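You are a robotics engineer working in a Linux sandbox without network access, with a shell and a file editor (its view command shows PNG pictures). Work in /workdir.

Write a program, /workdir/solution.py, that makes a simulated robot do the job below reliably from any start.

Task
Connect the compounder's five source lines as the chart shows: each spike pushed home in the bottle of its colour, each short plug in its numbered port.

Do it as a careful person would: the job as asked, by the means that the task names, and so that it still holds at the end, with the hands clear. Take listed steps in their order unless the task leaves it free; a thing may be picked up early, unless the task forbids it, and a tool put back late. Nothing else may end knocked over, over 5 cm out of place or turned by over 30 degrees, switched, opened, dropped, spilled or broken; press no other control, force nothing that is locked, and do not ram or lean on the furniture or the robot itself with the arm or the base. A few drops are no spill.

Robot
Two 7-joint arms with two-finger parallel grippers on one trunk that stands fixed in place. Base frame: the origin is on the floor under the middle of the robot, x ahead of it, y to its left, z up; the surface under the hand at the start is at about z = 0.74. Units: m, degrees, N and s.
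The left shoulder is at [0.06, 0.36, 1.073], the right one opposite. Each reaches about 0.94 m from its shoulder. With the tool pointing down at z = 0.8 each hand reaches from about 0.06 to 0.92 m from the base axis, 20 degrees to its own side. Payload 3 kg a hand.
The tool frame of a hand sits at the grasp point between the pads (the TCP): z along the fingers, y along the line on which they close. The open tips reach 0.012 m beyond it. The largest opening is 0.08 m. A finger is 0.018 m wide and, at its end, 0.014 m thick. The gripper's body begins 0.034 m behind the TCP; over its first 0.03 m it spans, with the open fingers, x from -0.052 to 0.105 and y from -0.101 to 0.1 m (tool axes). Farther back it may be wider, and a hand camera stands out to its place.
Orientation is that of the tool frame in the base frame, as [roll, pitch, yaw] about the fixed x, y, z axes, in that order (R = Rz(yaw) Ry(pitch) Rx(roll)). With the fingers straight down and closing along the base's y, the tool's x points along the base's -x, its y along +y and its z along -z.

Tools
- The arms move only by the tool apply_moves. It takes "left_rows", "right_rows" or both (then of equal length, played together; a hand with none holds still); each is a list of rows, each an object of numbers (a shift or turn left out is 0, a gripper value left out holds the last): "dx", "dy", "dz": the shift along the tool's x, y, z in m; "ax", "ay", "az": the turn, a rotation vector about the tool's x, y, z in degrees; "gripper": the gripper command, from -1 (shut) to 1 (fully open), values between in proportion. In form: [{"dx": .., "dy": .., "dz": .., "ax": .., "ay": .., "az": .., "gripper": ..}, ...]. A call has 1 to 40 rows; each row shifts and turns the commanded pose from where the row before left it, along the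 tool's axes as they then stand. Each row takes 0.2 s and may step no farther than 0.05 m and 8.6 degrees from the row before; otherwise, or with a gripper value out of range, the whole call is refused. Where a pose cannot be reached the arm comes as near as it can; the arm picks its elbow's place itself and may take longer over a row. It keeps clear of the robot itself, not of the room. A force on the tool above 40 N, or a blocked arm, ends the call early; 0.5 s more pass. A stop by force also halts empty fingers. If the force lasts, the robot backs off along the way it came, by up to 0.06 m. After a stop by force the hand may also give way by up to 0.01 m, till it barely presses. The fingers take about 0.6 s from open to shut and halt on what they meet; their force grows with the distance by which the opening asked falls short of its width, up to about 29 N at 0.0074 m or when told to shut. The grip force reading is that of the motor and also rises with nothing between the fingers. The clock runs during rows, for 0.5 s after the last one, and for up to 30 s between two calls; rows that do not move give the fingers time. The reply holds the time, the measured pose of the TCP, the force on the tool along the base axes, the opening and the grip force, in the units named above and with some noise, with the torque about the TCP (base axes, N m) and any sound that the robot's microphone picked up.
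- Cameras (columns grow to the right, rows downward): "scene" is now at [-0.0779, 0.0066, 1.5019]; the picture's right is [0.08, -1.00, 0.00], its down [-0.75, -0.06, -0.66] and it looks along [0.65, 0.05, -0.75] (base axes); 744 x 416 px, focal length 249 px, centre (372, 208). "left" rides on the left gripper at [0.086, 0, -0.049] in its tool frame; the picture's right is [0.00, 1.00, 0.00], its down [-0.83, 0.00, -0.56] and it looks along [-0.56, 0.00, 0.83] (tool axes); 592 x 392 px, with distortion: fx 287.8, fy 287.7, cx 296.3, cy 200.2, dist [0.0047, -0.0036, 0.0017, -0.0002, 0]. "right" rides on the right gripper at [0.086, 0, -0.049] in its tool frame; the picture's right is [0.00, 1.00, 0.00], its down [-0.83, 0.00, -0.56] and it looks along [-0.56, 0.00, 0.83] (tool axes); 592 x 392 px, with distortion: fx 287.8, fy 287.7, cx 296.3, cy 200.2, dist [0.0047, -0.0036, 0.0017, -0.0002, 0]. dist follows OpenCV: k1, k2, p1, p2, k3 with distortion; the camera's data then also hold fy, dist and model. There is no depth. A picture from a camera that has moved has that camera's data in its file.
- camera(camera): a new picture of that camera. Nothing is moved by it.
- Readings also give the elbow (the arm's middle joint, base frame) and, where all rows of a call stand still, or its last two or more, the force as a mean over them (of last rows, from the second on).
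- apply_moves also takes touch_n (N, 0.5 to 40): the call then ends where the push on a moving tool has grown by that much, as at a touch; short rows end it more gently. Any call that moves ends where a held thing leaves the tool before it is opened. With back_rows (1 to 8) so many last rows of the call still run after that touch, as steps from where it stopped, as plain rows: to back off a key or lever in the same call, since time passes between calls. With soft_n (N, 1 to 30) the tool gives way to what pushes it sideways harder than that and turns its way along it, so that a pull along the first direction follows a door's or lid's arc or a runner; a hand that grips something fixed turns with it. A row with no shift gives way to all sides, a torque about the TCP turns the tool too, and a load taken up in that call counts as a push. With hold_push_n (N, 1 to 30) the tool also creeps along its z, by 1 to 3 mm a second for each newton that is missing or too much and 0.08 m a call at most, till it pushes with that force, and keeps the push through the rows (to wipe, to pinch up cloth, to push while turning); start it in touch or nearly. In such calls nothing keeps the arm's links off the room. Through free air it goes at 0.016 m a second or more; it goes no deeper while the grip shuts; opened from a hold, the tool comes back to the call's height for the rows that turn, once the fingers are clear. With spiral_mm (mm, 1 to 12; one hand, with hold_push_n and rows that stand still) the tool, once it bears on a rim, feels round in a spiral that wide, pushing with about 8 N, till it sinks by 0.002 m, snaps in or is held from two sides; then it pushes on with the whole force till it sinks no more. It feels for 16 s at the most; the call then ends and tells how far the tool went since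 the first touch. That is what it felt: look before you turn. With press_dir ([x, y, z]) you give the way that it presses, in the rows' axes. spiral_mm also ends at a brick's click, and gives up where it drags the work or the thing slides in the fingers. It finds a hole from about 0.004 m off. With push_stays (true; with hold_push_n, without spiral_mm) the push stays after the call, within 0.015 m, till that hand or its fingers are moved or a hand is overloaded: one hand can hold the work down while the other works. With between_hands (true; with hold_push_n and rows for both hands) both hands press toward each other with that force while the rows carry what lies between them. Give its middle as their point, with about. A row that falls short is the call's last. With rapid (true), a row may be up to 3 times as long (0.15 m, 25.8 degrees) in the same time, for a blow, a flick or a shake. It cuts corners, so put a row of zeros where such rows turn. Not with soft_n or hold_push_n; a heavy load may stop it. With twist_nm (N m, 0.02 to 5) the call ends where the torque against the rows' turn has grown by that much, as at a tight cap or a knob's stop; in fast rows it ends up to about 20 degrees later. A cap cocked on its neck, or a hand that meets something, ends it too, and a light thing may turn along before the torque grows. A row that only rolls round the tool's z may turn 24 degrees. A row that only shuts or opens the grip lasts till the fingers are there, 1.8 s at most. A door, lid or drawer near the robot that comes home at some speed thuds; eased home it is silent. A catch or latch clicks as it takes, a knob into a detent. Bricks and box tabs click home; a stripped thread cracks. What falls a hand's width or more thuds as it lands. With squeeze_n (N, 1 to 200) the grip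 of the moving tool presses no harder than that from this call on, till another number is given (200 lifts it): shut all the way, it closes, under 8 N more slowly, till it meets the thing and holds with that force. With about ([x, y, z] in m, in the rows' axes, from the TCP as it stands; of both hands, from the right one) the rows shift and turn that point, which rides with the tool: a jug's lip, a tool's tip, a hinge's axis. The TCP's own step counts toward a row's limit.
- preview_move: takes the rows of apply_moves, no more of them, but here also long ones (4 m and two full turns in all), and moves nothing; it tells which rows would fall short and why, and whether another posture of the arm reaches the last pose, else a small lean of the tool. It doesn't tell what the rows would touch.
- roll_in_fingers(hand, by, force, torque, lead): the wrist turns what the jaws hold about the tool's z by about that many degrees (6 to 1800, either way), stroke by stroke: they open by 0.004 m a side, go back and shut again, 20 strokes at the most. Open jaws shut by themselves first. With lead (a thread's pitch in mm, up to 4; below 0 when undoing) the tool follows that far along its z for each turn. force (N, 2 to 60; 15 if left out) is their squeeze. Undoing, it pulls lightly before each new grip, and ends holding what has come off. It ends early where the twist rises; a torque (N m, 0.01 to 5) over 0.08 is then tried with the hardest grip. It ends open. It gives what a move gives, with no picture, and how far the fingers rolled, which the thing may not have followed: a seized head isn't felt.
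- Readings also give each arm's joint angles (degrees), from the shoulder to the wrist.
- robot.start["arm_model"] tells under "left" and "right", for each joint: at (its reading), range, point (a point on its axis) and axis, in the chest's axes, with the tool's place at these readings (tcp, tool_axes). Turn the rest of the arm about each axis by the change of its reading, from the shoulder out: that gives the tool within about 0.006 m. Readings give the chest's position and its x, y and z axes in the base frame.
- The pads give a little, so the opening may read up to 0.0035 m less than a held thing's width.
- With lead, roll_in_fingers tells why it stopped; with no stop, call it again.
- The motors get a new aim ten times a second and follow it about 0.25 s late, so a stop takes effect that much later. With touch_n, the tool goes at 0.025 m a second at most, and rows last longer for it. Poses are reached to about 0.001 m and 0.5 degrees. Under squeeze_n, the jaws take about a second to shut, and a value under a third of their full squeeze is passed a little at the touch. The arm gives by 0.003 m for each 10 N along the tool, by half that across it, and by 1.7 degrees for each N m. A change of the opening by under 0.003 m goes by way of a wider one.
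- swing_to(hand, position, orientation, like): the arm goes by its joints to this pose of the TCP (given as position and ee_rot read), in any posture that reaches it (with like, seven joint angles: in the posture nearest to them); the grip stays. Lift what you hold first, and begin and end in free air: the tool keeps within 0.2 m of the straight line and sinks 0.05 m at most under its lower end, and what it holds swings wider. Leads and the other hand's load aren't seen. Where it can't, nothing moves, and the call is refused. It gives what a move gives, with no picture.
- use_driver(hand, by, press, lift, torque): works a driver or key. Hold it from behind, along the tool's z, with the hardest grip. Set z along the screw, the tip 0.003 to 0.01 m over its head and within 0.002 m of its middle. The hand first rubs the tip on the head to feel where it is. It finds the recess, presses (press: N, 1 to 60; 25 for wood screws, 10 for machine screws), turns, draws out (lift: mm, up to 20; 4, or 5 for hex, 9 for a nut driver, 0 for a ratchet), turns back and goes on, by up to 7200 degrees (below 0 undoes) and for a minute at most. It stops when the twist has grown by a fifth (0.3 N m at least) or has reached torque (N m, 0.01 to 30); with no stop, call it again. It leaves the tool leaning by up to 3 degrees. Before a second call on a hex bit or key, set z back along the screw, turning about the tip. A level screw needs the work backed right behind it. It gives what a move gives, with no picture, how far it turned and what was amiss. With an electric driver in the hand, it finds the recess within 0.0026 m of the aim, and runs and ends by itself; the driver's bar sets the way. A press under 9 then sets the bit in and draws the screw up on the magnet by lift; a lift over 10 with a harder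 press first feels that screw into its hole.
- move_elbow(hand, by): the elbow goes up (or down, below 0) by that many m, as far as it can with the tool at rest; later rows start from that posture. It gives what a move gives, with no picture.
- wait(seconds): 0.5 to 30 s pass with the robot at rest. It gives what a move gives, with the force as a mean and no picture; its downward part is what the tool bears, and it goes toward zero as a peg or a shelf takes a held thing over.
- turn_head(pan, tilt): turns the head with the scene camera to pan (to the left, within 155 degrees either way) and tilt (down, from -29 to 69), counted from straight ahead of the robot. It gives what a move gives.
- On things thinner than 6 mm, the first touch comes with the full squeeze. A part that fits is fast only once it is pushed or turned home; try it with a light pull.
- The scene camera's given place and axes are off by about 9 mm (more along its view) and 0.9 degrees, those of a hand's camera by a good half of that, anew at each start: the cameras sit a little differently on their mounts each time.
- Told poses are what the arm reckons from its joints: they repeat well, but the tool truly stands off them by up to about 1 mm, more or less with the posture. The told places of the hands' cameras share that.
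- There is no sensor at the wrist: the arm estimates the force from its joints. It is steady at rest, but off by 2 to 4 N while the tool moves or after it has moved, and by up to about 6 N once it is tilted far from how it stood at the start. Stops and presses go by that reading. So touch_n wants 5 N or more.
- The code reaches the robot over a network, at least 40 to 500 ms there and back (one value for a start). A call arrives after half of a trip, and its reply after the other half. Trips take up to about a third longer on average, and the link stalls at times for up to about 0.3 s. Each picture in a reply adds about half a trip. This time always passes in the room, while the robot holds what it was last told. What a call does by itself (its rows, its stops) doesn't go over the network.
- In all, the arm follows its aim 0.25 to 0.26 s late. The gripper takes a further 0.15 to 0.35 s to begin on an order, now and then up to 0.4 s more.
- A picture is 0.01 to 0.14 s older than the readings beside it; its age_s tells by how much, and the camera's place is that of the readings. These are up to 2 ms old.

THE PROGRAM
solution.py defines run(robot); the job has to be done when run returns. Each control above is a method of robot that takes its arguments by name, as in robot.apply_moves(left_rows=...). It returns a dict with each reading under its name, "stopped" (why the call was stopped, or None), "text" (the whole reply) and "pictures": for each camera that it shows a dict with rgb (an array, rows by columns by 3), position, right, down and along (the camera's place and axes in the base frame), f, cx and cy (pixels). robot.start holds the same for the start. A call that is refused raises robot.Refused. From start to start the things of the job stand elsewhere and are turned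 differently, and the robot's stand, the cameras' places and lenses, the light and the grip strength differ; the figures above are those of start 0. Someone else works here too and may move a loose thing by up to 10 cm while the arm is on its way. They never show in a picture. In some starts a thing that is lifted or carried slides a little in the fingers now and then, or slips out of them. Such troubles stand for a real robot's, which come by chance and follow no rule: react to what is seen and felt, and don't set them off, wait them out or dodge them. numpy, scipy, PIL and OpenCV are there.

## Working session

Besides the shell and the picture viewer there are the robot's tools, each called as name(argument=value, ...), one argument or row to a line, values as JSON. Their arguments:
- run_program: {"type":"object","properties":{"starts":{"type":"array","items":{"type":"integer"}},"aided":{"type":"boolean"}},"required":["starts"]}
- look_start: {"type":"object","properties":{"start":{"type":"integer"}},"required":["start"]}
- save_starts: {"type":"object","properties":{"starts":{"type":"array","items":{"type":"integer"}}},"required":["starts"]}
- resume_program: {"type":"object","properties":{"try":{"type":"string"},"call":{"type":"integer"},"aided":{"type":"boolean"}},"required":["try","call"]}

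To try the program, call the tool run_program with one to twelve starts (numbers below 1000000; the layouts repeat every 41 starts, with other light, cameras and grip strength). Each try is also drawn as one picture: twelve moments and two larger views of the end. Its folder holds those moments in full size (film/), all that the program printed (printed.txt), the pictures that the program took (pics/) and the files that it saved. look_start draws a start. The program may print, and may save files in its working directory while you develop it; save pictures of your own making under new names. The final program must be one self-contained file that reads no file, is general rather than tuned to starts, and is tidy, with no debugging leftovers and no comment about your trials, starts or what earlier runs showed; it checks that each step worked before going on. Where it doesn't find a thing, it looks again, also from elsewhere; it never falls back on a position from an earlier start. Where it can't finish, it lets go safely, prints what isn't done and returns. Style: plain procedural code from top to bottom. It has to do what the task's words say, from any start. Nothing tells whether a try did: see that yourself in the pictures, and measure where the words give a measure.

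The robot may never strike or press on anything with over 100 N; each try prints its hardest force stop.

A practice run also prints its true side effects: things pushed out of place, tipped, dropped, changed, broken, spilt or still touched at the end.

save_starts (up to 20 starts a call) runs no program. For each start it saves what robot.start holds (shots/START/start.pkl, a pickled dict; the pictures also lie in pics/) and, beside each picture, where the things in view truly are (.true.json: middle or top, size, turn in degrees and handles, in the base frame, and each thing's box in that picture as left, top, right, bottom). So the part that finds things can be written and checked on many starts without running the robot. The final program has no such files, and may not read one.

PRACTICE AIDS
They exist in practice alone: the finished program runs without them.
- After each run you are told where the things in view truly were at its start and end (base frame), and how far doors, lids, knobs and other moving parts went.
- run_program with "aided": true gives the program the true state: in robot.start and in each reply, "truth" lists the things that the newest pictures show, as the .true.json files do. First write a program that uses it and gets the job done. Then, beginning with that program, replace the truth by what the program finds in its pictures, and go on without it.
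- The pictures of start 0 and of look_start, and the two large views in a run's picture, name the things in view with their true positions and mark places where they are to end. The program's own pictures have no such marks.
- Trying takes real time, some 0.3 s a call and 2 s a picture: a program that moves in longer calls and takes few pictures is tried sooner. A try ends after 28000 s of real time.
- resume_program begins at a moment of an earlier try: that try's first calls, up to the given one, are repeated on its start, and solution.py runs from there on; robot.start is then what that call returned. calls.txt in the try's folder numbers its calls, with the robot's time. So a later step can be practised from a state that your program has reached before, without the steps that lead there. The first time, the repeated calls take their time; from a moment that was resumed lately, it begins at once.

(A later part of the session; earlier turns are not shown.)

```bash
cd /workdir; cat src/f_work.py
```

```text
# ---------------------------------------------------------------- picking up and putting down

def pick_up(colour, part, plan):
    """Close a hand on a connector or the cable. Gives the hand, or None if a close look shows no way to."""
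    grasp = plan()
    for _ in range(4):
        if grasp is None:
            return None
        hand, point, yaw, width = grasp
        use(hand)
        if level_distance(pose(hand)[0], point) > 0.03 or angle_between(heading(hand), yaw) > 20.0:
            rise(hand, HOVER_Z)
            fly(hand, np.array([min(point[0], BACK - 0.11), point[1], HOVER_Z]), yaw, width=width)
            lift_elbow(hand)
            if point[0] > BACK - 0.11:
                move(hand, at_height(point, HOVER_Z), step=0.03)
        move(hand, at_height(point, LOOK_Z), tool(yaw), step=0.03)
        absorb(hand, take(hand))
        read_map()
        grasp = plan()
        if (grasp and grasp[0] == hand and level_distance(grasp[1], point) < 0.015
                and angle_between(grasp[2], yaw) < 20.0):
            state["failed"].append((part, *grasp[1:3]))
            close_on(colour, part, *grasp)
            state["failed"].pop()
            return hand
    return None


def close_on(colour, part, hand, point, yaw, width):
    """Go down to the table with the fingers round a part and close them."""
    move(hand, at_height(point, GRASP_Z + 0.05), tool(yaw), step=0.03, width=width)
    move(hand, at_height(point, GRASP_Z + 0.022), tool(yaw), step=0.015)
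    touched = not slide(hand, at_height(point, GRASP_Z), tool(yaw), step=0.004, touch_n=8.0)
    if part not in WIDTH and not touched:
        touched = not slide(hand, at_height(point, GRASP_Z - 0.005), step=0.001, touch_n=6.0)
    if pose(hand)[0][2] > GRASP_Z + 0.0012:
        raise Setback(f"a finger came down on something beside the {colour} {part}")
    for _ in range(3):
        if touched:
            slide(hand, pose(hand)[0] + 0.001 * UP)     # pads that touch the table stick on it
        touched = not grip(hand, 0.0)
        if not touched:
            break
    if not HELD_WIDTH[part][0] < opening(hand) < HELD_WIDTH[part][1]:
        raise Setback(f"the fingers did not close on the {colour} {part}")
    state["held"] = part
    state["laid"][colour] = max(state["laid"].values()) + 1


def holding(hand):
    return state["held"] is not None and opening(hand) > (0.009 if state["held"] in WIDTH else 0.0008)


def check_hold(hand, colour):
    if not holding(hand):
        raise Setback(f"the {colour} {state['held']} slipped out of the fingers")


def let_go(hand, width=0.03):
    grip(hand, width)
    state["held"] = None


def hoist(hand, overhead, yaw):
    """Lift a line till it hangs free, and carry it to a point overhead."""
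    position, yaw_now = pose(hand)[0], heading(hand)
    inward = toward(shoulder_bearing(hand, position) + 180.0)
    tops = at_height(position + np.arange(0.0, 0.4, 0.02)[:, None] * inward, overhead[2])
    top = tops[within_reach(hand, tops, yaw_now).argmax()]
    travel(hand, np.array([position + 0.08 * UP, top]), np.full(2, yaw_now), step=0.03, ramp=3)
    carry(hand, overhead, yaw)


def carry(hand, overhead, yaw):
    """Take a hanging line round the compounder's front to a point overhead."""
    top, yaw_now = pose(hand)[0], heading(hand)
    front = on_unit(-0.12, np.array([-1.0, 1.0]) * UNIT_HALF_WIDTH, 0.0)[:, 0].min()
    if top[0] > front and on_map(state["room"], np.linspace(top, overhead, 20)).min() < 0.1:
        exits = top + np.array([[front - top[0], aside, 0.0] for aside in (0.0, 0.04, -0.04, 0.08, -0.08, 0.12, -0.12)])
        room = on_map(state["room"], np.linspace(top, exits, 12)[1:]).clip(max=0.07).sum(0)
        fly(hand, exits[(room * within_reach(hand, exits, yaw_now)).argmax()], yaw_now, step=0.03, ramp=6)
    fly(hand, overhead, yaw, step=0.03, ramp=6)


def lay_down(hand, colour, overhead, finish, yaw):
    """Lower a line from a point overhead while drawing it along the table, and let go of it."""
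    check_hold(hand, colour)
    route = np.array([overhead - 0.075 * UP, finish + 0.024 * UP, finish])
    travel(hand, route, np.full(3, yaw), step=0.02, ramp=3)
    let_go(hand)


def pull_from_under(hand, outlet):
    """Slowly pull a taut cable up where it comes out from under the compounder, which takes the weight off it."""
    foot, yaw = at_height(outlet, TABLE), heading(hand)
    span, outward = level_distance(pose(hand)[0], foot), toward(bearing(pose(hand)[0] - foot))
    arc = np.array([foot + 0.68 * span * outward + max(0.68 * span, 0.11) * UP,
                    foot + 0.2 * span * outward + max(0.93 * span, 0.13) * UP])
    travel(hand, arc, np.full(2, yaw), step=0.008)
    fly(hand, at_height(foot + 0.09 * outward, CARRY_Z), yaw, step=0.003)


def free_line(colour):
    """Draw a line gently out of a tight spot; to lift it there at speed might drag along or upset what it touches."""
    def plan():
        return cable_grasp(colour) or cable_grasp(colour, anyhow=True)
    if colour in state["lines"] and not cable_grasp(colour):
        survey_round(colour)
    hand = pick_up(colour, "line", plan)
    if hand is None:
        raise Setback(f"the {colour} line cannot be taken where it lies")
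    source = pose(hand)[0]
    contact, goal = freeing_goal(hand, colour)
    move(hand, source + 0.015 * UP, step=0.01)
    if slide(hand, goal, step=0.005, touch_n=15.0):
        forget(colour)
        let_go(hand, max(0.03, opening(hand) + 0.015))
        look_back(hand, (source + goal) / 2, source)
    elif anchor_of(colour) is None and gap_to_unit(contact) < 0.012:
        overhead, finish, yaw = cable_route(hand, colour, "plug", source)
        forget(colour)
        pull_from_under(hand, contact)
        carry(hand, overhead, yaw)
        lay_down(hand, colour, overhead, finish, yaw)
        look_back(hand, (overhead + finish) / 2, source)
    else:
        forget(colour)
        let_go(hand, max(0.03, opening(hand) + 0.015))
        raise Setback(f"the {colour} line is held fast")
    state["freed"].append(colour)
    check_seats()


def shift_line(colour, kind):
    """Pinch a line's cable and lay it out afresh, so that this end can be picked up.

    If that has not helped, a loose line is lifted by its spike, so that a fold or a twist falls out of it.
    """
    by_spike = anchor_of(colour) is None and len(state["shifted"][colour, kind]) % 2
    hand = by_spike and pick_up(colour, "spike", lambda: connector_grasp(colour, "spike"))
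    hand = hand or pick_up(colour, "cable", lambda: cable_grasp(colour))
    if hand is None:
        raise Setback(f"the {colour} cable cannot be pinched where it lies")
    source = pose(hand)[0]
    overhead, finish, yaw = cable_route(hand, colour, kind, source)
    forget(colour)
    if anchor_of(colour) is None:
        hoist(hand, overhead, yaw)
    else:
        lifted = source + 0.08 * UP + 0.03 * toward(bearing(anchor_of(colour) - source))
        travel(hand, np.array([lifted, overhead]), np.array([heading(hand), yaw]), step=0.02, ramp=4)
    lay_down(hand, colour, overhead, finish, yaw)
    look_back(hand, (overhead + finish) / 2, source)


def look_back(hand, place, source):
    """Look at where a line has been laid, and at where it came from."""
    survey(hand, at_height(place, TABLE))
    if level_distance(place, source) > 0.12:
        survey(hand, at_height(source, TABLE))


# ---------------------------------------------------------------- seating

def track_unit(hand, shot):
    """Find the compounder in a picture, or else in further ones, and follow it if it has been moved."""
    unit = find_housing(shot)
    for distance in (0.33, 0.42):
        if unit is None:
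            shot = front_view(hand, distance)
            unit = find_housing(shot)
    if unit is None:
        raise Setback("the compounder was not found again")
    if level_distance(in_base(unit, 0.0, SLOTS, 0.0), on_unit(0.0, SLOTS, 0.0)).max() > 0.003:
        state["units"] = {other: known + unit - state["unit"] for other, known in state["units"].items()}
        state["unit"] = unit
        plan_seating()
    return shot


def check_seats():
    """Look at the compounder from the front, and take off the list what has come out of it."""
    hand = state["hand"]
    rise(hand, HOVER_Z)
    shot = track_unit(hand, front_view(hand))
    missing = {end for end in state["seated"] if not shows_seated(shot, *end)}
    for turn in (20.0, -20.0):      # a cable may hide a connector from one side
        if missing:
            shot = front_view(hand, turn=turn)
            missing = {end for end in missing if not shows_seated(shot, *end)}
    state["seated"] -= missing


def push_home(hand, colour, kind, home):
    """Feel for the hole with the held connector and push till it snaps."""
    check_hold(hand, colour)
    since = len(state["sounds"])
    send(hand, [{}] * 3, spiral_mm=4.0, hold_push_n=PUSH[kind], press_dir=[-1.0, 0.0, 0.0])
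    position, orientation = pose(hand)
    entered = (position - home) @ orientation[:, 0] < 0.7 * (TIP[kind] - HOME[kind])
    for force in (25.0, 30.0, 30.0):
        if entered and not heard("snap", since):
            send(hand, [{}] * 6, hold_push_n=force, press_dir=[-1.0, 0.0, 0.0])
    if not heard("snap", since):
        if kind == "plug" or not entered:
            raise Setback(f"the {colour} {kind} did not go in")
        spike_tip_depth(hand, colour)
        press_afresh(hand, home, orientation)       # a spike that is half in would lift its bottle if drawn back
    state["seated"].add((colour, kind))
    state["setbacks"][colour] = 0
    let_go(hand)


def press_afresh(hand, home, level):
    """Take a new hold on a spike that stands in its bottle, and push it on."""
    grip(hand, 0.03)
    slide(hand, home + 0.007 * UP, level, step=0.01)
    grip(hand, 0.0)
    slide(hand, home - 0.012 * UP, level, step=0.002, touch_n=35.0)
    grip(hand, 0.03)


def draw_cable_aside(hand, colour, side):
    """Pinch the cable that comes out from under a spike's flange toward a level hand, and draw it to one side."""
    position, level = pose(hand)
    cap, ahead, left = cap_of(colour), toward(state["unit"][2]), toward(state["unit"][2] + 90.0)
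    slide(hand, cap - 0.05 * ahead, tool(bearing(level[:, 2]) + 180.0, -70.0), width=0.06)
    slide(hand, cap - 0.031 * ahead, step=0.004, touch_n=8.0)
    grip(hand, 0.0)
    if HELD_WIDTH["cable"][0] < opening(hand) < HELD_WIDTH["cable"][1]:
        slide(hand, cap - 0.031 * ahead + 0.045 * side * left + 0.004 * UP, step=0.003, touch_n=10.0)
    grip(hand, 0.02)
    slide(hand, pose(hand)[0] + 0.025 * UP)
    slide(hand, position, level)


def settle_spike(hand, colour, home, level, since):
    """True once a spike has snapped in and its flange lies on the cap; a cable may have got in between."""
    for side in (1, -1, 1, -1, 0):
        slide(hand, home - 0.045 * level[:, 2], level, step=0.015)
        flush = flange_gap(take(hand), colour) < 0.0012
        if flush and heard("snap", since):
            return True
        if side and not flush:
            draw_cable_aside(hand, colour, side)
        if side:
            press_afresh(hand, home, level)
    return False


def seat_plug(hand, colour):
    """Lay the line out in front of the compounder, and push the plug that a hand has picked up into its port."""
    source = pose(hand)[0]
    forget(colour)
    if anchor_of(colour) is None:
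        route, yaws = plug_route(hand, colour)
        hoist(hand, route[0], yaws[0])
        check_hold(hand, colour)
        travel(hand, route[1:], yaws[1:], step=0.02, ramp=3)
    else:
        route = port_of(colour, 0.1)[None]
        rise(hand, LOOK_Z)
        fly(hand, port_of(colour, 0.05) + PORT_VIEW * UP, state["unit"][2], step=0.025)
    check_hold(hand, colour)
    shot = take(hand)
    depth = depth_in_hand(shot, colour, "plug")
    if not shows_face(shot):
        track_unit(hand, front_view(hand))
        fly(hand, port_of(colour, 0.05) + PORT_VIEW * UP, state["unit"][2], step=0.025)
    clear, near, home = port_of(colour, GRIP_BACK["plug"] + np.array([0.042, TIP["plug"] + 0.0045, HOME["plug"]]))
    move(hand, clear + depth * UP, tool(state["unit"][2]))
    slide(hand, near + depth * UP, tool(state["unit"][2]), step=0.004, touch_n=10.0)
    push_home(hand, colour, "plug", home + depth * UP)
    slide(hand, pose(hand)[0] + 0.05 * UP)
    look_back(hand, route[len(route) // 4], source)


def seat_spike(hand, colour):
    """Turn a hand level, so that the spike it has picked up points down, and push that into its bottle."""
    source = pose(hand)[0]
    forget(colour)
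    inward = toward(bearing(turning_point(colour) - source))
    route = np.array([source + 0.04 * UP + 0.01 * inward, source + 0.11 * UP + 0.07 * inward, turning_point(colour)])
    travel(hand, route, np.array([heading(hand), heading(hand), state["unit"][2]]), tilt=10.0, step=0.03, ramp=2)
    check_hold(hand, colour)
    track_unit(hand, take(hand))
    if state["level"][hand, colour] is None:
        raise Setback(f"the {colour} bottle is out of the {hand} hand's reach")
    yaw, angles, _ = state["level"][hand, colour]
    ahead, level = toward(yaw), level_tool(yaw)
    lift_elbow(hand, stages=3)
    change_posture(hand, turning_point(colour), level, angles, stages=3)
    move(hand, cap_of(colour) - 0.12 * ahead + 0.08 * UP, level)
    check_hold(hand, colour)
    cap = cap_of(colour) - spike_tip_depth(hand, colour) * ahead
    move(hand, cap + 0.06 * UP, level)
    slide(hand, cap + (TIP["spike"] + 0.003) * UP, level, step=0.004, touch_n=10.0)
    since, home = len(state["sounds"]), cap + HOME["spike"] * UP
    push_home(hand, colour, "spike", home)
    if not settle_spike(hand, colour, home, level, since):
        state["stuck"].add((colour, "spike"))
    leave_bottle(hand, colour)
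    if first_ends():
        survey(hand, at_height((source + port_of(colour, 0.2)) / 2, TABLE))


def shed_cables(hand, angle):
    """Roll a level hand to both sides round the box under its body, to tip off a cable that lies on that."""
    position, level = pose(hand)
    rolls = np.interp(np.arange(1, 41), [0, 10, 30, 40], [0.0, angle, -angle, 0.0])
    orientations = level @ Rotation.from_rotvec(np.outer(rolls, UP), degrees=True).as_matrix()
    follow(hand, position + BOX_DROP * (orientations[:, :, 0] - level[:, 0]), orientations)


def leave_bottle(hand, colour):
    """Draw a level hand back from the bottles without taking a cable along, and turn its fingers down again."""
    position, orientation = pose(hand)
    yaw, depth = state["unit"][2], in_frame(state["unit"], position)[0]
    place = turning_point(colour) + (0.0 if state["held"] else 0.06) * UP
    if depth > 0.0:
        back = position - (depth - 0.073) * toward(bearing(orientation[:, 2]))
        slide(hand, back, step=0.015)
        for angle in (55.0, 70.0, 80.0):
            slide(hand, at_height(back, HOUSING_Z + 0.15))
            shed_cables(hand, angle)
            if slide(hand, place, touch_n=5.0):
                break
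    slide(hand, place)
    angles = inverse(hand, place, tool(yaw), DOWN_POSTURE)[0][0]
    change_posture(hand, place, tool(yaw), angles, stages=3 if state["held"] else 1)


def tidy_up():
    """After a setback: bring the working hand back to pointing down, empty and above the table."""
    hand = state["hand"]
    colour = max(state["laid"], key=state["laid"].get)      # the line that was picked up last
    position, orientation = pose(hand)
    depth, side = in_frame(state["unit"], position)
    if not holding(hand):
        let_go(hand, max(0.022, opening(hand) + 0.008))
    elif depth > -0.05 and abs(side) < UNIT_HALF_WIDTH:
        slide(hand, position + 0.03 * orientation[:, 0], step=0.01)
    if orientation[2, 2] > -0.8:
        leave_bottle(hand, colour)
    if state["held"]:
        rise(hand, GRASP_Z + 0.08)
        spot = resting_place(hand, colour)
        fly(hand, at_height(spot, GRASP_Z + 0.08), heading(hand), step=0.025)
        move(hand, at_height(spot, GRASP_Z + 0.025))
        slide(hand, at_height(spot, GRASP_Z + 0.003), step=0.004, touch_n=8.0)
        let_go(hand)
    rise(hand, HOVER_Z)
```

```bash
cd /workdir; cat src/z_main.py; cat dev/build.sh; cat dev/dbg.py 2>/dev/null
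```

```text
# ---------------------------------------------------------------- the job

def begin(robot):
    start = robot.start
    state.update(robot=robot, reading=start, sounds=[], model=start["arm_model"], lens={},
                 chest=np.array(start["chest position"]), chest_axes=np.array(start["chest axes"]).T,
                 mount={camera: np.zeros(6) for camera in ("scene",) + HANDS}, units={}, print={}, hand="left",
                 chart=list(HUES), seated=set(), stuck=set(), held=None, failed=[], freed=[],
                 shifted={(colour, kind): [] for colour in HUES for kind in WIDTH},
                 laid=dict.fromkeys(HUES, 0), setbacks=dict.fromkeys(HUES, 0))
    for hand in HANDS:
        position, orientation = pose(hand)
        camera = start["pictures"][hand]
        state["lens"][hand] = (orientation.T @ (camera["position"] - position), orientation.T @ camera["along"])
    new_map()


def get_bearings():
    """Read the chart and the bottles, calibrate both hands and map the table."""
    for hand in HANDS:
        park(hand)
    state["chart"] = find_unit_and_chart()
    for hand in HANDS:
        state["bottles"] = read_bottles(calibrate(hand))
        survey_side(hand)
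    find_table_edge()
    read_map()
    plan_seating()


def look_for(colour):
    """Look over the table, and then farther out, till a line shows."""
    survey_table()
    places = [(0.42, 0.0), (0.36, 0.5), (0.6, 0.55), (0.8, 0.3), (0.36, -0.5), (0.6, -0.55), (0.8, -0.3)]
    for x, y in places:
        if colour not in state["lines"]:
            survey(HANDS[y < 0.0], np.array([x, y, TABLE]))


def open_ends():
    """The connectors that are not seated yet: plugs before spikes."""
    return [(colour, kind) for kind in ("plug", "spike") for colour in state["chart"]
            if (colour, kind) not in state["seated"]]


def first_ends():
    """For each line that is neither connected nor given up, the kind of the end that is to be seated first."""
    return {colour: kind for colour in state["chart"] for kind in ("spike", "plug")
            if (colour, kind) in open_ends() and state["setbacks"][colour] < 9}


def rank(colour):
    """0 for the line of the middle bottle, up to 2 for those of the outermost."""
    return abs(state["bottles"].index(colour) - len(HUES) // 2)


def lowest_rank(colour):
    """The lowest rank of a line and of the loose ones that it has been lying on from the start."""
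    untouched = colour in state["lines"] and not state["laid"][colour]
    under = [other for other in state["lines"] if untouched and anchor_of(other) is None and lies_under(other, colour)]
    return min(map(rank, under + [colour]))


def next_end():
    """The end to work on: a plug if any will do, of a line that lies on top and is easy to pick up.

    Spikes go into the outer bottles first, as a seated spike's cable may fall over the caps farther out.
    So the plugs of those lines come last, which leaves them on top.
    """
    ends = first_ends().items()

    def cost(end):
        colour, kind = end
        order = 15.0 - 1.2 * rank(colour) if kind == "spike" else 1.2 * lowest_rank(colour)
        order += 1.5 * state["setbacks"][colour] - 0.01 * state["laid"][colour]
        if colour not in state["lines"]:
            return order + 2.0 + state["setbacks"][colour]
        covered = any(lies_under(colour, other) > lies_under(other, colour)
                      for other in state["lines"] if (other, kind) in ends)
        awkward = 0.0 if connector_grasp(colour, kind) else 1.0 if cable_grasp(colour) else 5.0
        return order + 4.0 * is_caught(colour) + 3.0 * covered + awkward
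    return min(ends, key=cost)


def line_to_shift(colour):
    """This line; but if that leaves the fingers no room, the one that hems it in most."""
    if colour not in state["lines"] or cable_grasp(colour):
        return colour
    own = state["lines"][colour]["points"]
    closeness = {other: np.mean(gap_to(points_of([other]), own) < 0.03) for other in first_ends()
                 if other != colour and not is_caught(other) and cable_grasp(other)}
    return max(closeness, key=closeness.get) if any(closeness.values()) else colour


def work_on(colour, kind):
    """Seat a connector if it is its turn and it can be picked up as it lies; else see to it that it lies better."""
    if colour not in state["lines"]:
        look_for(colour)
    if is_caught(colour):
        free_line(colour)
    elif lowest_rank(colour) < rank(colour) and cable_grasp(colour):
        shift_line(colour, kind)
    elif hand := pick_up(colour, kind, lambda: connector_grasp(colour, kind)):
        (seat_plug if kind == "plug" else seat_spike)(hand, colour)
    elif cable_grasp(shifted := line_to_shift(colour)):
        shift_line(shifted, first_ends()[shifted])
    else:
        free_line(colour)


def attempt(step, *arguments):
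    """Carry out a step. False, with the reason printed, if it didn't work."""
    try:
        step(*arguments)
    except (Setback, state["robot"].Refused) as setback:
        print(f"Setback: {setback}.")
        return False
    return True


def connect_lines():
    for _ in range(60):
        if not first_ends():
            return
        colour, kind = next_end()
        since = len(state["sounds"])
        worked = attempt(work_on, colour, kind)
        if not worked:
            state["setbacks"][colour] += 1
            if not any(attempt(tidy_up) for _ in range(3)):
                return
        if not worked or heard("pop", since) or not first_ends():
            attempt(check_seats)
            if first_ends():
                attempt(survey_table)


def run(robot):
    begin(robot)
    if any(attempt(get_bearings) for _ in range(3)):
        connect_lines()
    if state["held"]:
        let_go(state["hand"])
    for hand in HANDS:
        attempt(park, hand)
    for colour, kind in open_ends() + sorted(state["stuck"]):
        print(f"Not done: the {colour} {kind} is not seated.")
cd /workdir; cat src/*.py dev/dbg.py $@ > solution.py; python -m pyflakes solution.py 2>/dev/null | grep -v -e redefinition -e 'imported but'; python -m py_compile solution.py


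# ------------------------------------------------------------ development only
import pickle, time, functools, traceback
np.set_printoptions(precision=4,suppress=True,linewidth=200)
LOG=open('log.txt','w',buffering=1); NSHOT=[0]; NMAP=[0]
def log(*a): print(f"[{state['reading']['t']:.0f}]",*a,file=LOG)
def take(camera):
    r=state['robot'].camera(camera=camera); listen(r); shot=dict(r['pictures'][camera],camera=camera); NSHOT[0]+=1
    state['truth']=r.get('truth')
    pickle.dump(dict(shot=shot,truth=r.get('truth'),reading={k:v for k,v in state['reading'].items() if k not in('pictures','truth')},
        unit=state.get('unit'),mount=dict(state['mount']),seated=set(state['seated'])),open(f's{NSHOT[0]:03d}.pkl','wb'))
    log('   shot',NSHOT[0],camera)
    return balanced(shot)
COL=dict(red=(255,0,0),yellow=(255,220,0),green=(0,200,0),blue=(40,90,255),purple=(200,0,255))
def mapview():
    im=np.full(MAP_SHAPE+(3,),150,np.uint8); im[state['marked']]=120; im[state['room']==0]=40; im[~state['on_table']]=(110,80,60)
    for c in HUES: im[state['coloured'][c]]=np.array(COL[c])//2
    px=lambda p:(int(round((p[1]-MAP_ORIGIN[1])/CELL)),int(round((p[0]-MAP_ORIGIN[0])/CELL)))
    for c,l in state['lines'].items(): im[l['mask']]=COL[c]
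    for c,l in state['lines'].items():
        for k,(p,h) in l['ends'].items(): cv2.line(im,px(p),px(p+0.04*toward(h)),(255,255,255) if k=='spike' else (0,0,0),2)
    if ROUTE[0] is not None:
        for p in ROUTE[0]: cv2.circle(im,px(p),1,(0,255,255),-1)
    return im
_read_map=read_map
def read_map():
    _read_map(); cv2.imwrite(f'm{NSHOT[0]:03d}.png',mapview()[::-1,::-1,::-1])
_keep=keep
def keep(reply):
    _keep(reply)
    ex=[l for l in reply['text'].splitlines() if l.startswith('heard')]
    st=(reply["stopped"] or "").replace("; the commanded pose is now the measured one","").replace("stopped in ","")[:90]
    if (st or ex) and "as was asked" not in st and not ("sank" in st and ex): log("   !",st,ex,np.array(reply[state["hand"]+"_position"]),reply[state["hand"]+"_force"])
    return reply
def traced(name,show=False):
    f=globals()[name]
    def g(*a,**k):
        if not show: log(name,*[x for x in a if not callable(x)])
        try: r=f(*a,**k)
        except Exception as e:
            if not getattr(e,'told',0): log('  FAIL in',name,type(e).__name__,e,pose(state['hand'])[0],joints(state['hand']),opening(state['hand'])); e.told=1
            raise
        if show: log('  ',name,'->',r)
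        return r
    globals()[name]=g
for n in ('work_on','shift_line','tidy_up','look_for','leave_bottle','press_afresh','survey_table'): traced(n)
for n in ('cable_route',): traced(n,True)
ROUTE=[None]
_plug_route=plug_route
def plug_route(hand,colour):
    r,y=_plug_route(hand,colour); ROUTE[0]=r; log('   route',r[0],y[0].round(),'spike at',(r[0]-0.02*toward(y[0]))[:2]); return r,y
_seat_plug=seat_plug
def seat_plug(hand,colour):
    _seat_plug(hand,colour); l=state['lines'].get(colour)
    if l and 'spike' in l['ends'] and ROUTE[0] is not None:
        r=ROUTE[0]; y=bearing(r[0]-r[1]); p,h=l['ends']['spike']
        log('   landed',np.round(in_frame((*(r[0]+0.02*toward(y))[:2],y),p),3),round((h-y+180)%360-180),'graspable' if connector_grasp(colour,'spike') else 'NOT graspable')
    else: log('   landed ?')
_push_home=push_home
def push_home(hand,colour,kind,home):
    n=len(state['sounds']); t=state['reading']['t']; _push_home(hand,colour,kind,home); p,o=pose(hand)
    log('   pushed',colour,kind,((p-home)@o).round(4),state['sounds'][n:],round(state['reading']['t']-t))
_change_posture=change_posture
def change_posture(hand,goal,orientation,angles,stages=1):
    if abs(orientation[2,2])>0.9 and abs(pose(hand)[1][2,2])>0.9: log('   elbow',hand,joints(hand).round(),stages)
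    _change_posture(hand,goal,orientation,angles,stages)
_attempt=attempt
def attempt(step,*a):
    ok=_attempt(step,*a)
    if not ok: log('  SETBACK in',getattr(step,'__name__',''),a)
    return ok
_close_on=close_on
def close_on(colour,part,hand,point,yaw,width):
    o=''
    for t in state['truth'] or []:
        if part in WIDTH and t['name']==f'{colour} line {part}':
            ht=(t['yaw']+90-yaw+90)%180-90+yaw; e=point+GRIP_BACK[part]*toward(yaw)-(np.array(t['centre'])-toward(ht)*(0.004 if part=='plug' else 0.013))
            o=f"err {e@toward(ht)*1e3:.1f} {e@toward(ht+90)*1e3:.1f} {yaw-ht:.0f} z {t['centre'][2]} tilt {t.get('tilt')}"
    if part=='spike': o+=f' risk {seating_risk(hand,colour,part,point,yaw)}'
    log('   grasp',hand,point[:2],round(yaw),round(width,3),o)
    _close_on(colour,part,hand,point,yaw,width); log('   closed',opening(hand),pose(hand)[0][2].round(4))
for n in ('free_line','check_seats','survey_round'): traced(n)
for n in ('freeing_goal',): traced(n,True)
_match_housing=match_housing
def match_housing(shot,unit,margin,turns,cell):
    r=_match_housing(shot,unit,margin,turns,cell)
    if cell<0.001: log('   housing %.2f'%r[0],(np.array(in_frame(state['unit'],r[1]))*1e3).round(1),round(r[1][2]-state['unit'][2],1))
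    return r
_shows_face=shows_face
def shows_face(shot):
    r=_shows_face(shot)
    if not r: log('   FACE NOT SEEN')
    return r
_shows_seated=shows_seated
def shows_seated(shot,colour,kind):
    r=_shows_seated(shot,colour,kind)
    if not r and pose(shot['camera'])[0][2]>0.9: log('   NOT SEEN seated',colour,kind)
    return r
_depth_in_hand=depth_in_hand
def depth_in_hand(shot,colour,kind):
    r=_depth_in_hand(shot,colour,kind); p,o=pose(shot['camera'])
    log('   depth %.1f'%(r*1e3),[(o.T@(np.array(t['centre'])-p)*1e3).round(1) for t in state['truth'] or [] if t['name']==f'{colour} line {kind}'],opening(shot['camera']))
    return r
_pivot_in_hand=pivot_in_hand
def pivot_in_hand(shot,colour,depth):
    r=_pivot_in_hand(shot,colour,depth); log('   pivot',r,[t.get('tilt') for t in state['truth'] or [] if t['name']==f'{colour} line spike']); return r
NDUMP=[0]
def dump(tag=''):
    NDUMP[0]+=1; import gzip
    s={k:v for k,v in state.items() if k not in('robot','cells','reading','room','tall_room','edge_room','truth')}
    s['shots']=[]; s['t']=state['reading']['t']
    pickle.dump(s,gzip.open(f'd{int(s["t"]):04d}{tag}.pkz','wb',compresslevel=1))
def undump(robot,f):
    import gzip
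    new_map(); state.update(pickle.load(gzip.open(f,'rb'))); state.update(robot=robot,reading=robot.start,truth=None); _read_map()
_work_on=work_on
def work_on(colour,kind):
    dump(); _work_on(colour,kind)
_flange_gap=flange_gap
def flange_gap(shot,colour):
    r=_flange_gap(shot,colour); log('   gap',colour,'%.2f'%(r*1e3)); return r
traced('draw_cable_aside')
traced('pull_from_under')
```

```bash
cd /workdir; cat src/e_plan.py
```

```text
# ---------------------------------------------------------------- planning

def anchor_of(colour):
    """Where a line's cable leaves its seated end, or None if it is loose."""
    if (colour, "plug") in state["seated"]:
        return port_of(colour, 0.04)
    if (colour, "spike") in state["seated"]:
        return cap_of(colour) + 0.05 * UP
    return None


def turning_point(colour):
    """The place in front of the compounder where a hand turns level for this line's spike, and back."""
    return at_height((port_of(colour) + cap_of(colour)) / 2 - 0.18 * toward(state["unit"][2]), HOVER_Z)


def level_posture(hand, colour):
    """Best heading and joint angles for a level hand at a bottle, with their worth; None if there are none."""
    turns = np.repeat([-12.0, -6.0, 0.0, 6.0, 12.0], 24)
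    yaws = state["unit"][2] + turns
    angles = LEVEL_POSTURE + np.random.default_rng(0).normal(0.0, 20.0, (len(turns), 7))
    margins = []
    for place in (cap_of(colour) + 0.06 * UP, cap_of(colour) + 0.02 * UP, turning_point(colour)):
        angles, margin = inverse(hand, place, level_tool(yaws), angles)
        margins.append(margin)
    margin = np.min(margins[1:], 0)
    worth = np.minimum(margin, 30.0) - 0.05 * np.abs(angles - LEVEL_POSTURE).max(1) - 0.5 * np.abs(turns)
    best = np.where(margin > 8.0, worth, -np.inf).argmax()
    return (yaws[best], angles[best], worth[best]) if margin[best] > 8.0 else None


def plan_seating():
    """Note for each connector which hands can seat it, the better one first."""
    state["level"] = {(hand, colour): level_posture(hand, colour) for hand in HANDS for colour in HUES}
    state["able"] = {}
    for colour in HUES:
        state["able"][colour, "plug"] = [hand for hand in HANDS
                                         if within_reach(hand, port_of(colour, 0.01), state["unit"][2])]
        state["able"][colour, "spike"] = sorted((hand for hand in HANDS if state["level"][hand, colour]),
                                                key=lambda hand: -state["level"][hand, colour][2])


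def seating_risk(hand, colour, kind, places, yaws):
    """From 0 to 3, how much a line's cable will be in the way if a hand seats a connector that lies so.

    The cable of a seated spike arches to the side of the hand that seated it, which should not be over an open cap.
    If the hand has twisted it on the way, the arch is so wide that it catches on the hand.
    """
    if kind == "plug":
        return np.zeros(np.shape(yaws))
    bottle, side = state["bottles"].index(colour), SIDE[hand]
    over_cap = side * SLOTS[bottle] < 0.0 and (state["bottles"][bottle - side], kind) not in state["seated"]
    way = bearing(places - port_of(colour))
    as_laid = side * way % 360.0 - 360.0 + side * ((yaws - way + 180.0) % 360.0 - 180.0)
    as_taken = wrist_turn(hand, places, yaws) + side * shoulder_bearing(hand, places)
    return over_cap + 2.0 * (np.abs(as_taken - as_laid) > 180.0)


def hand_room(points, yaws):
    """How far the body and camera of a hand that is down on the table stay from all obstacles."""
    body = np.meshgrid(np.linspace(-0.03, 0.03, 4), np.linspace(-0.101, 0.101, 11))
    camera = np.meshgrid(np.linspace(-0.105, 0.052, 9), np.linspace(-0.05, 0.05, 6))
    ahead, left = (np.r_[a.ravel(), b.ravel()] for a, b in zip(body, camera))
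    return on_map(state["room"], in_base(frames(points, yaws), ahead, left, 0.0)).min(1)


def can_grasp(hand, points, yaws, *spare):
    return np.all([within_reach(hand, at_height(points, z), yaws, *spare) for z in (GRASP_Z, LOOK_Z, HOVER_Z)], 0)


def untried(points, yaws):
    """Whether grasps differ from all those that have failed; a cable that was missed may arch over a stretch."""
    fresh = np.ones(np.shape(yaws), bool)
    for part, point, yaw in state["failed"]:
        if part == "cable":
            fresh &= level_distance(points, point) > 0.04
        else:
            fresh &= (level_distance(points, point) > 0.01) | (np.abs(angle_between(yaws, yaw) - 90.0) < 70.0)
    return fresh


def white_parts(line):
    """Points on the flange and pin of a line's spike."""
    if "spike" not in line["ends"]:
        return np.zeros((0, 3))
    place, yaw = line["ends"]["spike"]
    return in_base((*place[:2], yaw), np.array([0.022, 0.022, 0.022, 0.028, 0.034, 0.039]),
                   np.array([-0.008, 0.0, 0.008, 0.0, 0.0, 0.0]), TABLE)


def points_of(colours):
    """Points on these lines, and one far away so that there is always a nearest."""
    lines = [line for colour, line in state["lines"].items() if colour in colours]
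    return np.vstack([[-1.0, 0.0, TABLE], *(line["points"] for line in lines), *map(white_parts, lines)])


def other_lines(colour):
    return points_of(set(HUES) - {colour})


def gap_to(points, places):
    return cKDTree(points[:, :2]).query(places[..., :2])[0]


def lies_under(colour, other):
    """Whether another line crosses over this one: it was laid later, or it makes a gap in this one."""
    line, later = state["lines"][colour], state["laid"][other] - state["laid"][colour]
    spots = line["points"] if later > 0 else line["gaps"] if later == 0 else []
    return other != colour and len(spots) > 0 and cdist(spots, state["lines"][other]["points"]).min() < 0.004


def connector_grasp(colour, kind):
    """Hand, point, heading and opening for a connector that can be picked up and seated; else None."""
    line = state["lines"].get(colour)
    if not line or kind not in line["ends"]:
        return None
    place, yaw = line["ends"][kind]
    point, width = place - GRIP_BACK[kind] * toward(yaw), WIDTH[kind] + 0.008
    own = np.vstack([line["points"], white_parts(line)])
    for points, half_width in ((own, 0.014), (other_lines(colour), 0.0)):
        ahead, left = np.abs(in_frame((*point[:2], yaw), points))
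        if np.any((ahead < 0.012) & (left >= half_width) & (left < width / 2 + 0.0155)):
            return None
    ahead, left = in_frame((*place[:2], yaw), other_lines(colour))
    if np.any((ahead > -0.025) & (ahead < TIP[kind] + 0.002) & (np.abs(left) < 0.008)):
        return None
    if hand_room(point[None], np.array([yaw]))[0] < 0.012 or not untried(point, yaw):
        return None
    risk = {hand: seating_risk(hand, colour, kind, point, yaw) for hand in HANDS}
    bearable = len(state["shifted"][colour, kind]) + state["setbacks"][colour]
    hands = [hand for hand in state["able"][colour, kind] if can_grasp(hand, point, yaw) and risk[hand] <= bearable]
    if kind == "plug":
        hands.sort(key=lambda hand: -SIDE[hand] * point[1])
    hands.sort(key=lambda hand: (risk[hand], level_distance(pose(hand)[0], point) > 0.03))
    return (hands[0], point, yaw, width) if hands else None


def free_lengths(colour):
    """For each point of a line, how far it is along the cable from the end that hangs lowest from a pinch there."""
    line, anchor = state["lines"][colour], anchor_of(colour)
    sides = np.array([line["along"], line["along"].max() - line["along"]])
    if anchor is None:
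        return LINE - sides.min(0)
    ends = line["points"][sides.argmin(1)]
    if "spike" in line["ends"]:
        return sides[level_distance(ends, line["ends"]["spike"][0]).argmin()] + 0.025
    gaps = level_distance(ends, anchor)
    return np.maximum(LINE - 0.04 - gaps.min() - sides[gaps.argmin()], 0.05)


def cable_grasp(colour, anyhow=False):
    """Hand, point, heading and opening to pinch a line's cable, or anyhow any part of it; None if there is no room."""
    line = state["lines"].get(colour)
    if not line:
        return None
    own, foreign = line["points"], other_lines(colour)
    picks = np.argsort(line["along"])[::10]
    near = cdist(own[picks], own) < 0.007
    spots = near @ own / near.sum(1, keepdims=True)
    ends = np.array(line["thick"] + [own[line["along"].argmin()], own[line["along"].argmax()]])
    usable = (anyhow | (cdist(spots, ends).min(1) > 0.03)) & (gap_to(foreign, spots) > 0.012)
    if anchor_of(colour) is not None:
        usable &= level_distance(spots, anchor_of(colour)) > 0.06
    if not usable.any():
        return None
    turns = np.arange(0.0, 360.0, 15.0)
    spots, picks = np.repeat(spots[usable], len(turns), 0), np.repeat(picks[usable], len(turns))
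    yaws = np.tile(turns, usable.sum())
    nearby = np.vstack([own, white_parts(line), foreign[gap_to(own, foreign) < 0.06]])
    ahead, left = np.abs(in_frame(frames(spots, yaws), nearby))
    left[ahead > 0.012] = 1.0
    left, outside = np.hsplit(left, [len(own) + anyhow * len(white_parts(line))])
    widths = np.full(len(spots), 0.022)
    for _ in range(4):      # open wider till no finger comes down on the line itself
        beside = np.where(left < widths[:, None] / 2 + 0.016, left, 0.0).max(1)
        widths = np.maximum(widths, 2.0 * beside + 0.01)
    inside = left < widths[:, None] / 2
    remote = np.abs(line["along"] - line["along"][picks, None]) > 0.045
    doubled = np.any(inside[:, :len(own)] & remote, 1) | ((inside.sum(1) > 75) & (not anyhow))
    spare = np.hstack([np.where(inside, 1.0, left), outside]).min(1) - widths / 2 - 0.014
    room = hand_room(spots, yaws)
    wanted, weight = (0.1, 1.0) if anchor_of(colour) is not None else (LINE if anyhow else LINE / 2, 0.5)
    worth = (6.0 * np.minimum(spare, 0.008) + 3.0 * np.minimum(room, 0.035) - 3.0 * widths - 0.15 * doubled
             - weight * np.abs(free_lengths(colour)[picks] - wanted))
    worth[(widths > (0.08 if anyhow else 0.056)) | (spare < 0.002) | (room < 0.007) | ~untried(spots, yaws)] = -np.inf
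    worths = []
    for hand in HANDS:
        stays = (level_distance(spots, pose(hand)[0]) < 0.012) & (angle_between(yaws, heading(hand)) < 16.0)
        handy = 0.05 * (stays + SIDE[hand] * spots[:, 1])
        worths.append(np.where(can_grasp(hand, spots, yaws), worth + handy, -np.inf))
    which, i = np.unravel_index(np.argmax(worths), (2, len(spots)))
    return (HANDS[which], spots[i], yaws[i], widths[i]) if np.isfinite(worths[which][i]) else None


def table_spots():
    """Spots on the free table that have room for a hand."""
    spots = state["cells"][::10, ::10].reshape(-1, 3)
    return spots[(on_map(state["room"], spots) > 0.08) & (on_map(state["edge_room"], spots) > 0.04)
                 & (spots[:, 0] < 0.72)]


def lane_worth(colour, kind, places, yaws, lanes, spread=0.0):
    """How good it is to lay a line along lanes, so that an end comes to lie at places with these headings.

    A doubled line lies by spread to either side of its lane.
    """
    others = other_lines(colour)
    loose = points_of([other for other in HUES if other != colour and anchor_of(other) is None])
    end = in_base(frames(places, yaws), np.array([-0.04, 0.0, 0.04]), 0.0, TABLE)
    edge_room = on_map(state["edge_room"], np.hstack([end, lanes])).min(1) - spread
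    worth = (1.5 * np.minimum(gap_to(others, end).min(1) - spread, 0.07)
             + 0.5 * np.minimum(gap_to(others, lanes) - spread, 0.04).mean(1)
             + 3.0 * np.minimum(gap_to(loose, lanes).min(1) - spread, 0.035)
             + 2.0 * np.minimum(hand_room(places, yaws) - spread, 0.05)
             + 3.0 * np.minimum(edge_room, 0.055) + 10.0 * np.minimum(edge_room, 0.02)
             + 3.0 * np.minimum(on_map(state["room"], lanes).min(1) - spread, 0.03))
    for gain, spare, spare_turn in ((0.1, 0.0, 0.0), (0.05, 0.015, 10.0), (0.03, 0.03, 20.0), (0.02, 0.03, 45.0)):
        worth += gain * np.max([can_grasp(hand, places, yaws, spare + spread / 2, spare_turn)
                                * 0.5 ** seating_risk(hand, colour, kind, places, yaws)
                                for hand in state["able"][colour, kind]], 0)
    return worth


def passable(hand, points, yaws):
    """Whether a hand reaches all of each row of poses without having to unwind its wrist."""
    return within_reach(hand, points, yaws).all(1) & (np.abs(np.diff(wrist_turn(hand, points, yaws))) < 120.0).all(1)


def plug_route(hand, colour):
    """Poses from overhead down to a port, along which a hand that holds the plug lays the line out.

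    The route is as long as the line, so that no slack is left to go astray.
    """
    lead, first, pause, second = (grid.reshape(-1, 1) for grid in np.meshgrid(
        np.arange(0.0, 0.21, 0.025), np.arange(-150.0, 151.0, 15.0), [0.0, 0.06], [-90.0, -45.0, 0.0, 45.0, 90.0]))
    stride, bend = 0.02, np.radians(0.06)       # bend: the cable that a degree of turn takes up
    along = np.arange(0.0, LINE - 0.08, stride)
    again = lead + bend * np.abs(first) + pause
    yaws = state["unit"][2] + 180.0 + sum(np.sign(turn) * np.clip((along - start) / bend, 0.0, np.abs(turn))
                                          for start, turn in ((lead, first), (again, second)))
    lanes = port_of(colour, 0.05) + stride * (np.cumsum(toward(yaws), 1) - toward(yaws))
    route = at_height(lanes, np.interp((along / along[-2]) ** 0.85, [0.0, 1.0], [PORT_Z + PORT_VIEW, CARRY_Z]))[:, :-1]
    turns = SIDE[hand] * (yaws[:, :-1] - 180.0 - shoulder_bearing(hand, route))
    lags = turns - np.clip(turns, -190.0, 100.0)        # the hand points along the lane as far as its wrist turns
    headings, lag = yaws[:, :-1] - 180.0 - SIDE[hand] * lags, np.abs(lags).max(1)
    depth, side = in_frame(state["unit"], lanes)
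    open_slots = [slot for slot, other in zip(SLOTS, state["chart"]) if other != colour and anchor_of(other) is None]
    before_port = np.any([np.abs(side - slot) < 0.02 for slot in open_slots + [np.inf]], 0)
    worth = (lane_worth(colour, "spike", lanes[:, -1], yaws[:, -1], lanes)
             - 0.4 * np.where(before_port, np.maximum(depth + 0.17, 0.0), 0.0).max(1)
             - 0.0002 * (np.abs(first) + 1.5 * np.abs(second))[:, 0] - 0.0004 * lag - 0.05 * lanes[:, -1, 0])
    usable = passable(hand, route, headings) & (lag < 75.0) & ((again + bend * np.abs(second))[:, 0] < along[-1] - 0.1)
    if not usable.any():
        raise Setback(f"there is no lane for the {colour} line")
    i = np.where(usable, worth, -np.inf).argmax()
    return route[i, ::-1], headings[i, ::-1]


def cable_route(hand, colour, kind, position):
    """Point overhead, last point and heading for a hand that has pinched a cable at a position, to lay an end well."""
    line, anchor = state["lines"][colour], anchor_of(colour)
    lengths, distances = free_lengths(colour), level_distance(line["points"], position)
    hang = min(lengths[distances.argmin()], LINE - 0.05)
    if anchor is None and hang < 0.35:
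        spread, twists = 0.04, [90.0, -90.0]
    else:
        freer = line["points"][np.where(distances < 0.02, lengths, np.inf).argmin()] - position
        spread, twists = 0.0, [0.0 if freer @ toward(heading(hand)) > 0.0 else 180.0]
    lifted = hang if anchor is None else min(hang, 0.13)        # a seated end leaves no cable for a higher lift
    spots, directions = table_spots(), np.arange(0.0, 360.0, 20.0)
    spot, outward, twist = (grid.ravel() for grid in np.meshgrid(range(len(spots)), directions, twists))
    places, yaws = spots[spot], outward + twist
    lanes = places[:, None] - np.linspace(0.0, lifted - 0.05, 8)[:, None] * toward(outward)[:, None]
    route = np.stack([at_height(places + 0.01 * toward(outward), TABLE + lifted + 0.06),
                      at_height(lanes[:, -1], GRASP_Z + 0.016)], 1)
    usable = (passable(hand, route, yaws[:, None]) & (hand_room(route[:, 1], yaws) > 0.025)
              & (on_map(state["edge_room"], route[:, 1]) > 0.04))
    if anchor is not None:
        bend = 0.0004 * angle_between(bearing(places - anchor), state["unit"][2] + 180.0)
        usable &= ((np.linalg.norm(route - anchor, axis=2).max(1) < LINE - 0.08 - hang - bend)
                   & (angle_between(outward, bearing(places - anchor)) < 80.0))
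    for place, yaw in state["shifted"][colour, kind][-4:]:       # what has not helped is not done again
        usable &= (level_distance(places, place) > 0.06) | (angle_between(outward, yaw) > 30.0)
    if not usable.any():
        raise Setback(f"there is no free place for the {colour} line")
    places, outward, lanes, route, yaws = (values[usable] for values in (places, outward, lanes, route, yaws))
    worth = (lane_worth(colour, kind, places, outward, lanes, spread) - 0.03 * level_distance(places, position)
             - 0.00004 * angle_between(yaws, heading(hand)))
    i = worth.argmax()
    state["shifted"][colour, kind].append((places[i], outward[i]))
    return *route[i], yaws[i]


def clearance(points):
    return np.minimum(on_map(state["room"], points), gap_to_unit(points))


def is_caught(colour):
    """Whether a loose line may run under the compounder or upset something, and drawing it away is still of use."""
    if colour not in state["lines"] or anchor_of(colour) is not None or state["freed"].count(colour) >= 4:
        return False
    points = state["lines"][colour]["points"]
    return gap_to_unit(points).min() < 0.008 or on_map(state["tall_room"], points).min() < 0.02


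def freeing_goal(hand, colour):
    """Where a line touches what it is nearest to, and where the hand that holds it goes to draw it away from that."""
    line, position, anchor = state["lines"][colour], pose(hand)[0], anchor_of(colour)
    gaps = clearance(line["points"])
    lengths = np.abs(line["along"] - line["along"][level_distance(line["points"], position).argmin()])
    touching = gaps < gaps.min() + 0.004
    i = np.where(touching, lengths, np.inf).argmin()
    outward, pull = (grid.ravel() for grid in np.meshgrid(np.arange(0.0, 360.0, 5.0), np.arange(-0.13, 0.28, 0.04)))
    goals = at_height(line["points"][i] + (lengths[i] + pull)[:, None] * toward(outward), GRASP_Z + 0.03)
    yaws = np.full(len(goals), heading(hand))
    ways = np.linspace(position, goals, 17)[1:]
    room = np.min([hand_room(points, yaws) for points in ways], 0)
    gain = clearance(line["points"][i] + 0.05 * toward(outward)) - gaps[i]
    usable = (can_grasp(hand, goals, yaws) & (room > 0.004) & (gain > 0.008) & (lengths[i] + pull > 0.05)
              & (on_map(state["edge_room"], goals) > 0.05)
              & (gap_to(on_unit(-0.03, SLOTS, 0.0), ways[4:]).min(0) > 0.06))
    if anchor is not None:
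        usable &= level_distance(goals, anchor) < 0.25
    if not usable.any():
        raise Setback(f"there is no room to draw the {colour} line away")
    worth = (np.minimum(room, 0.02) + 0.3 * np.minimum(hand_room(goals, yaws), 0.05) + 0.5 * gain
             - 0.3 * np.abs(pull - 0.07 - np.ptp(lengths[touching])) - 0.5 * np.maximum(goals[:, 0] - 0.7, 0.0))
    return line["points"][i], goals[np.where(usable, worth, -np.inf).argmax()]


def resting_place(hand, colour):
    """A free spot near a hand where it can put down what it holds of a line."""
    position = pose(hand)[0]
    spots = table_spots()
    yaws = np.full(len(spots), heading(hand))
    usable = can_grasp(hand, spots, yaws) & (hand_room(spots, yaws) > 0.02)
    if anchor_of(colour) is not None:
        usable &= level_distance(spots, anchor_of(colour)) < 0.28
    worth = (np.minimum(gap_to(other_lines(colour), spots), 0.06) + np.minimum(on_map(state["edge_room"], spots), 0.12)
             - 0.2 * level_distance(spots, position))
    return spots[np.where(usable, worth, -np.inf).argmax()] if usable.any() else position
```

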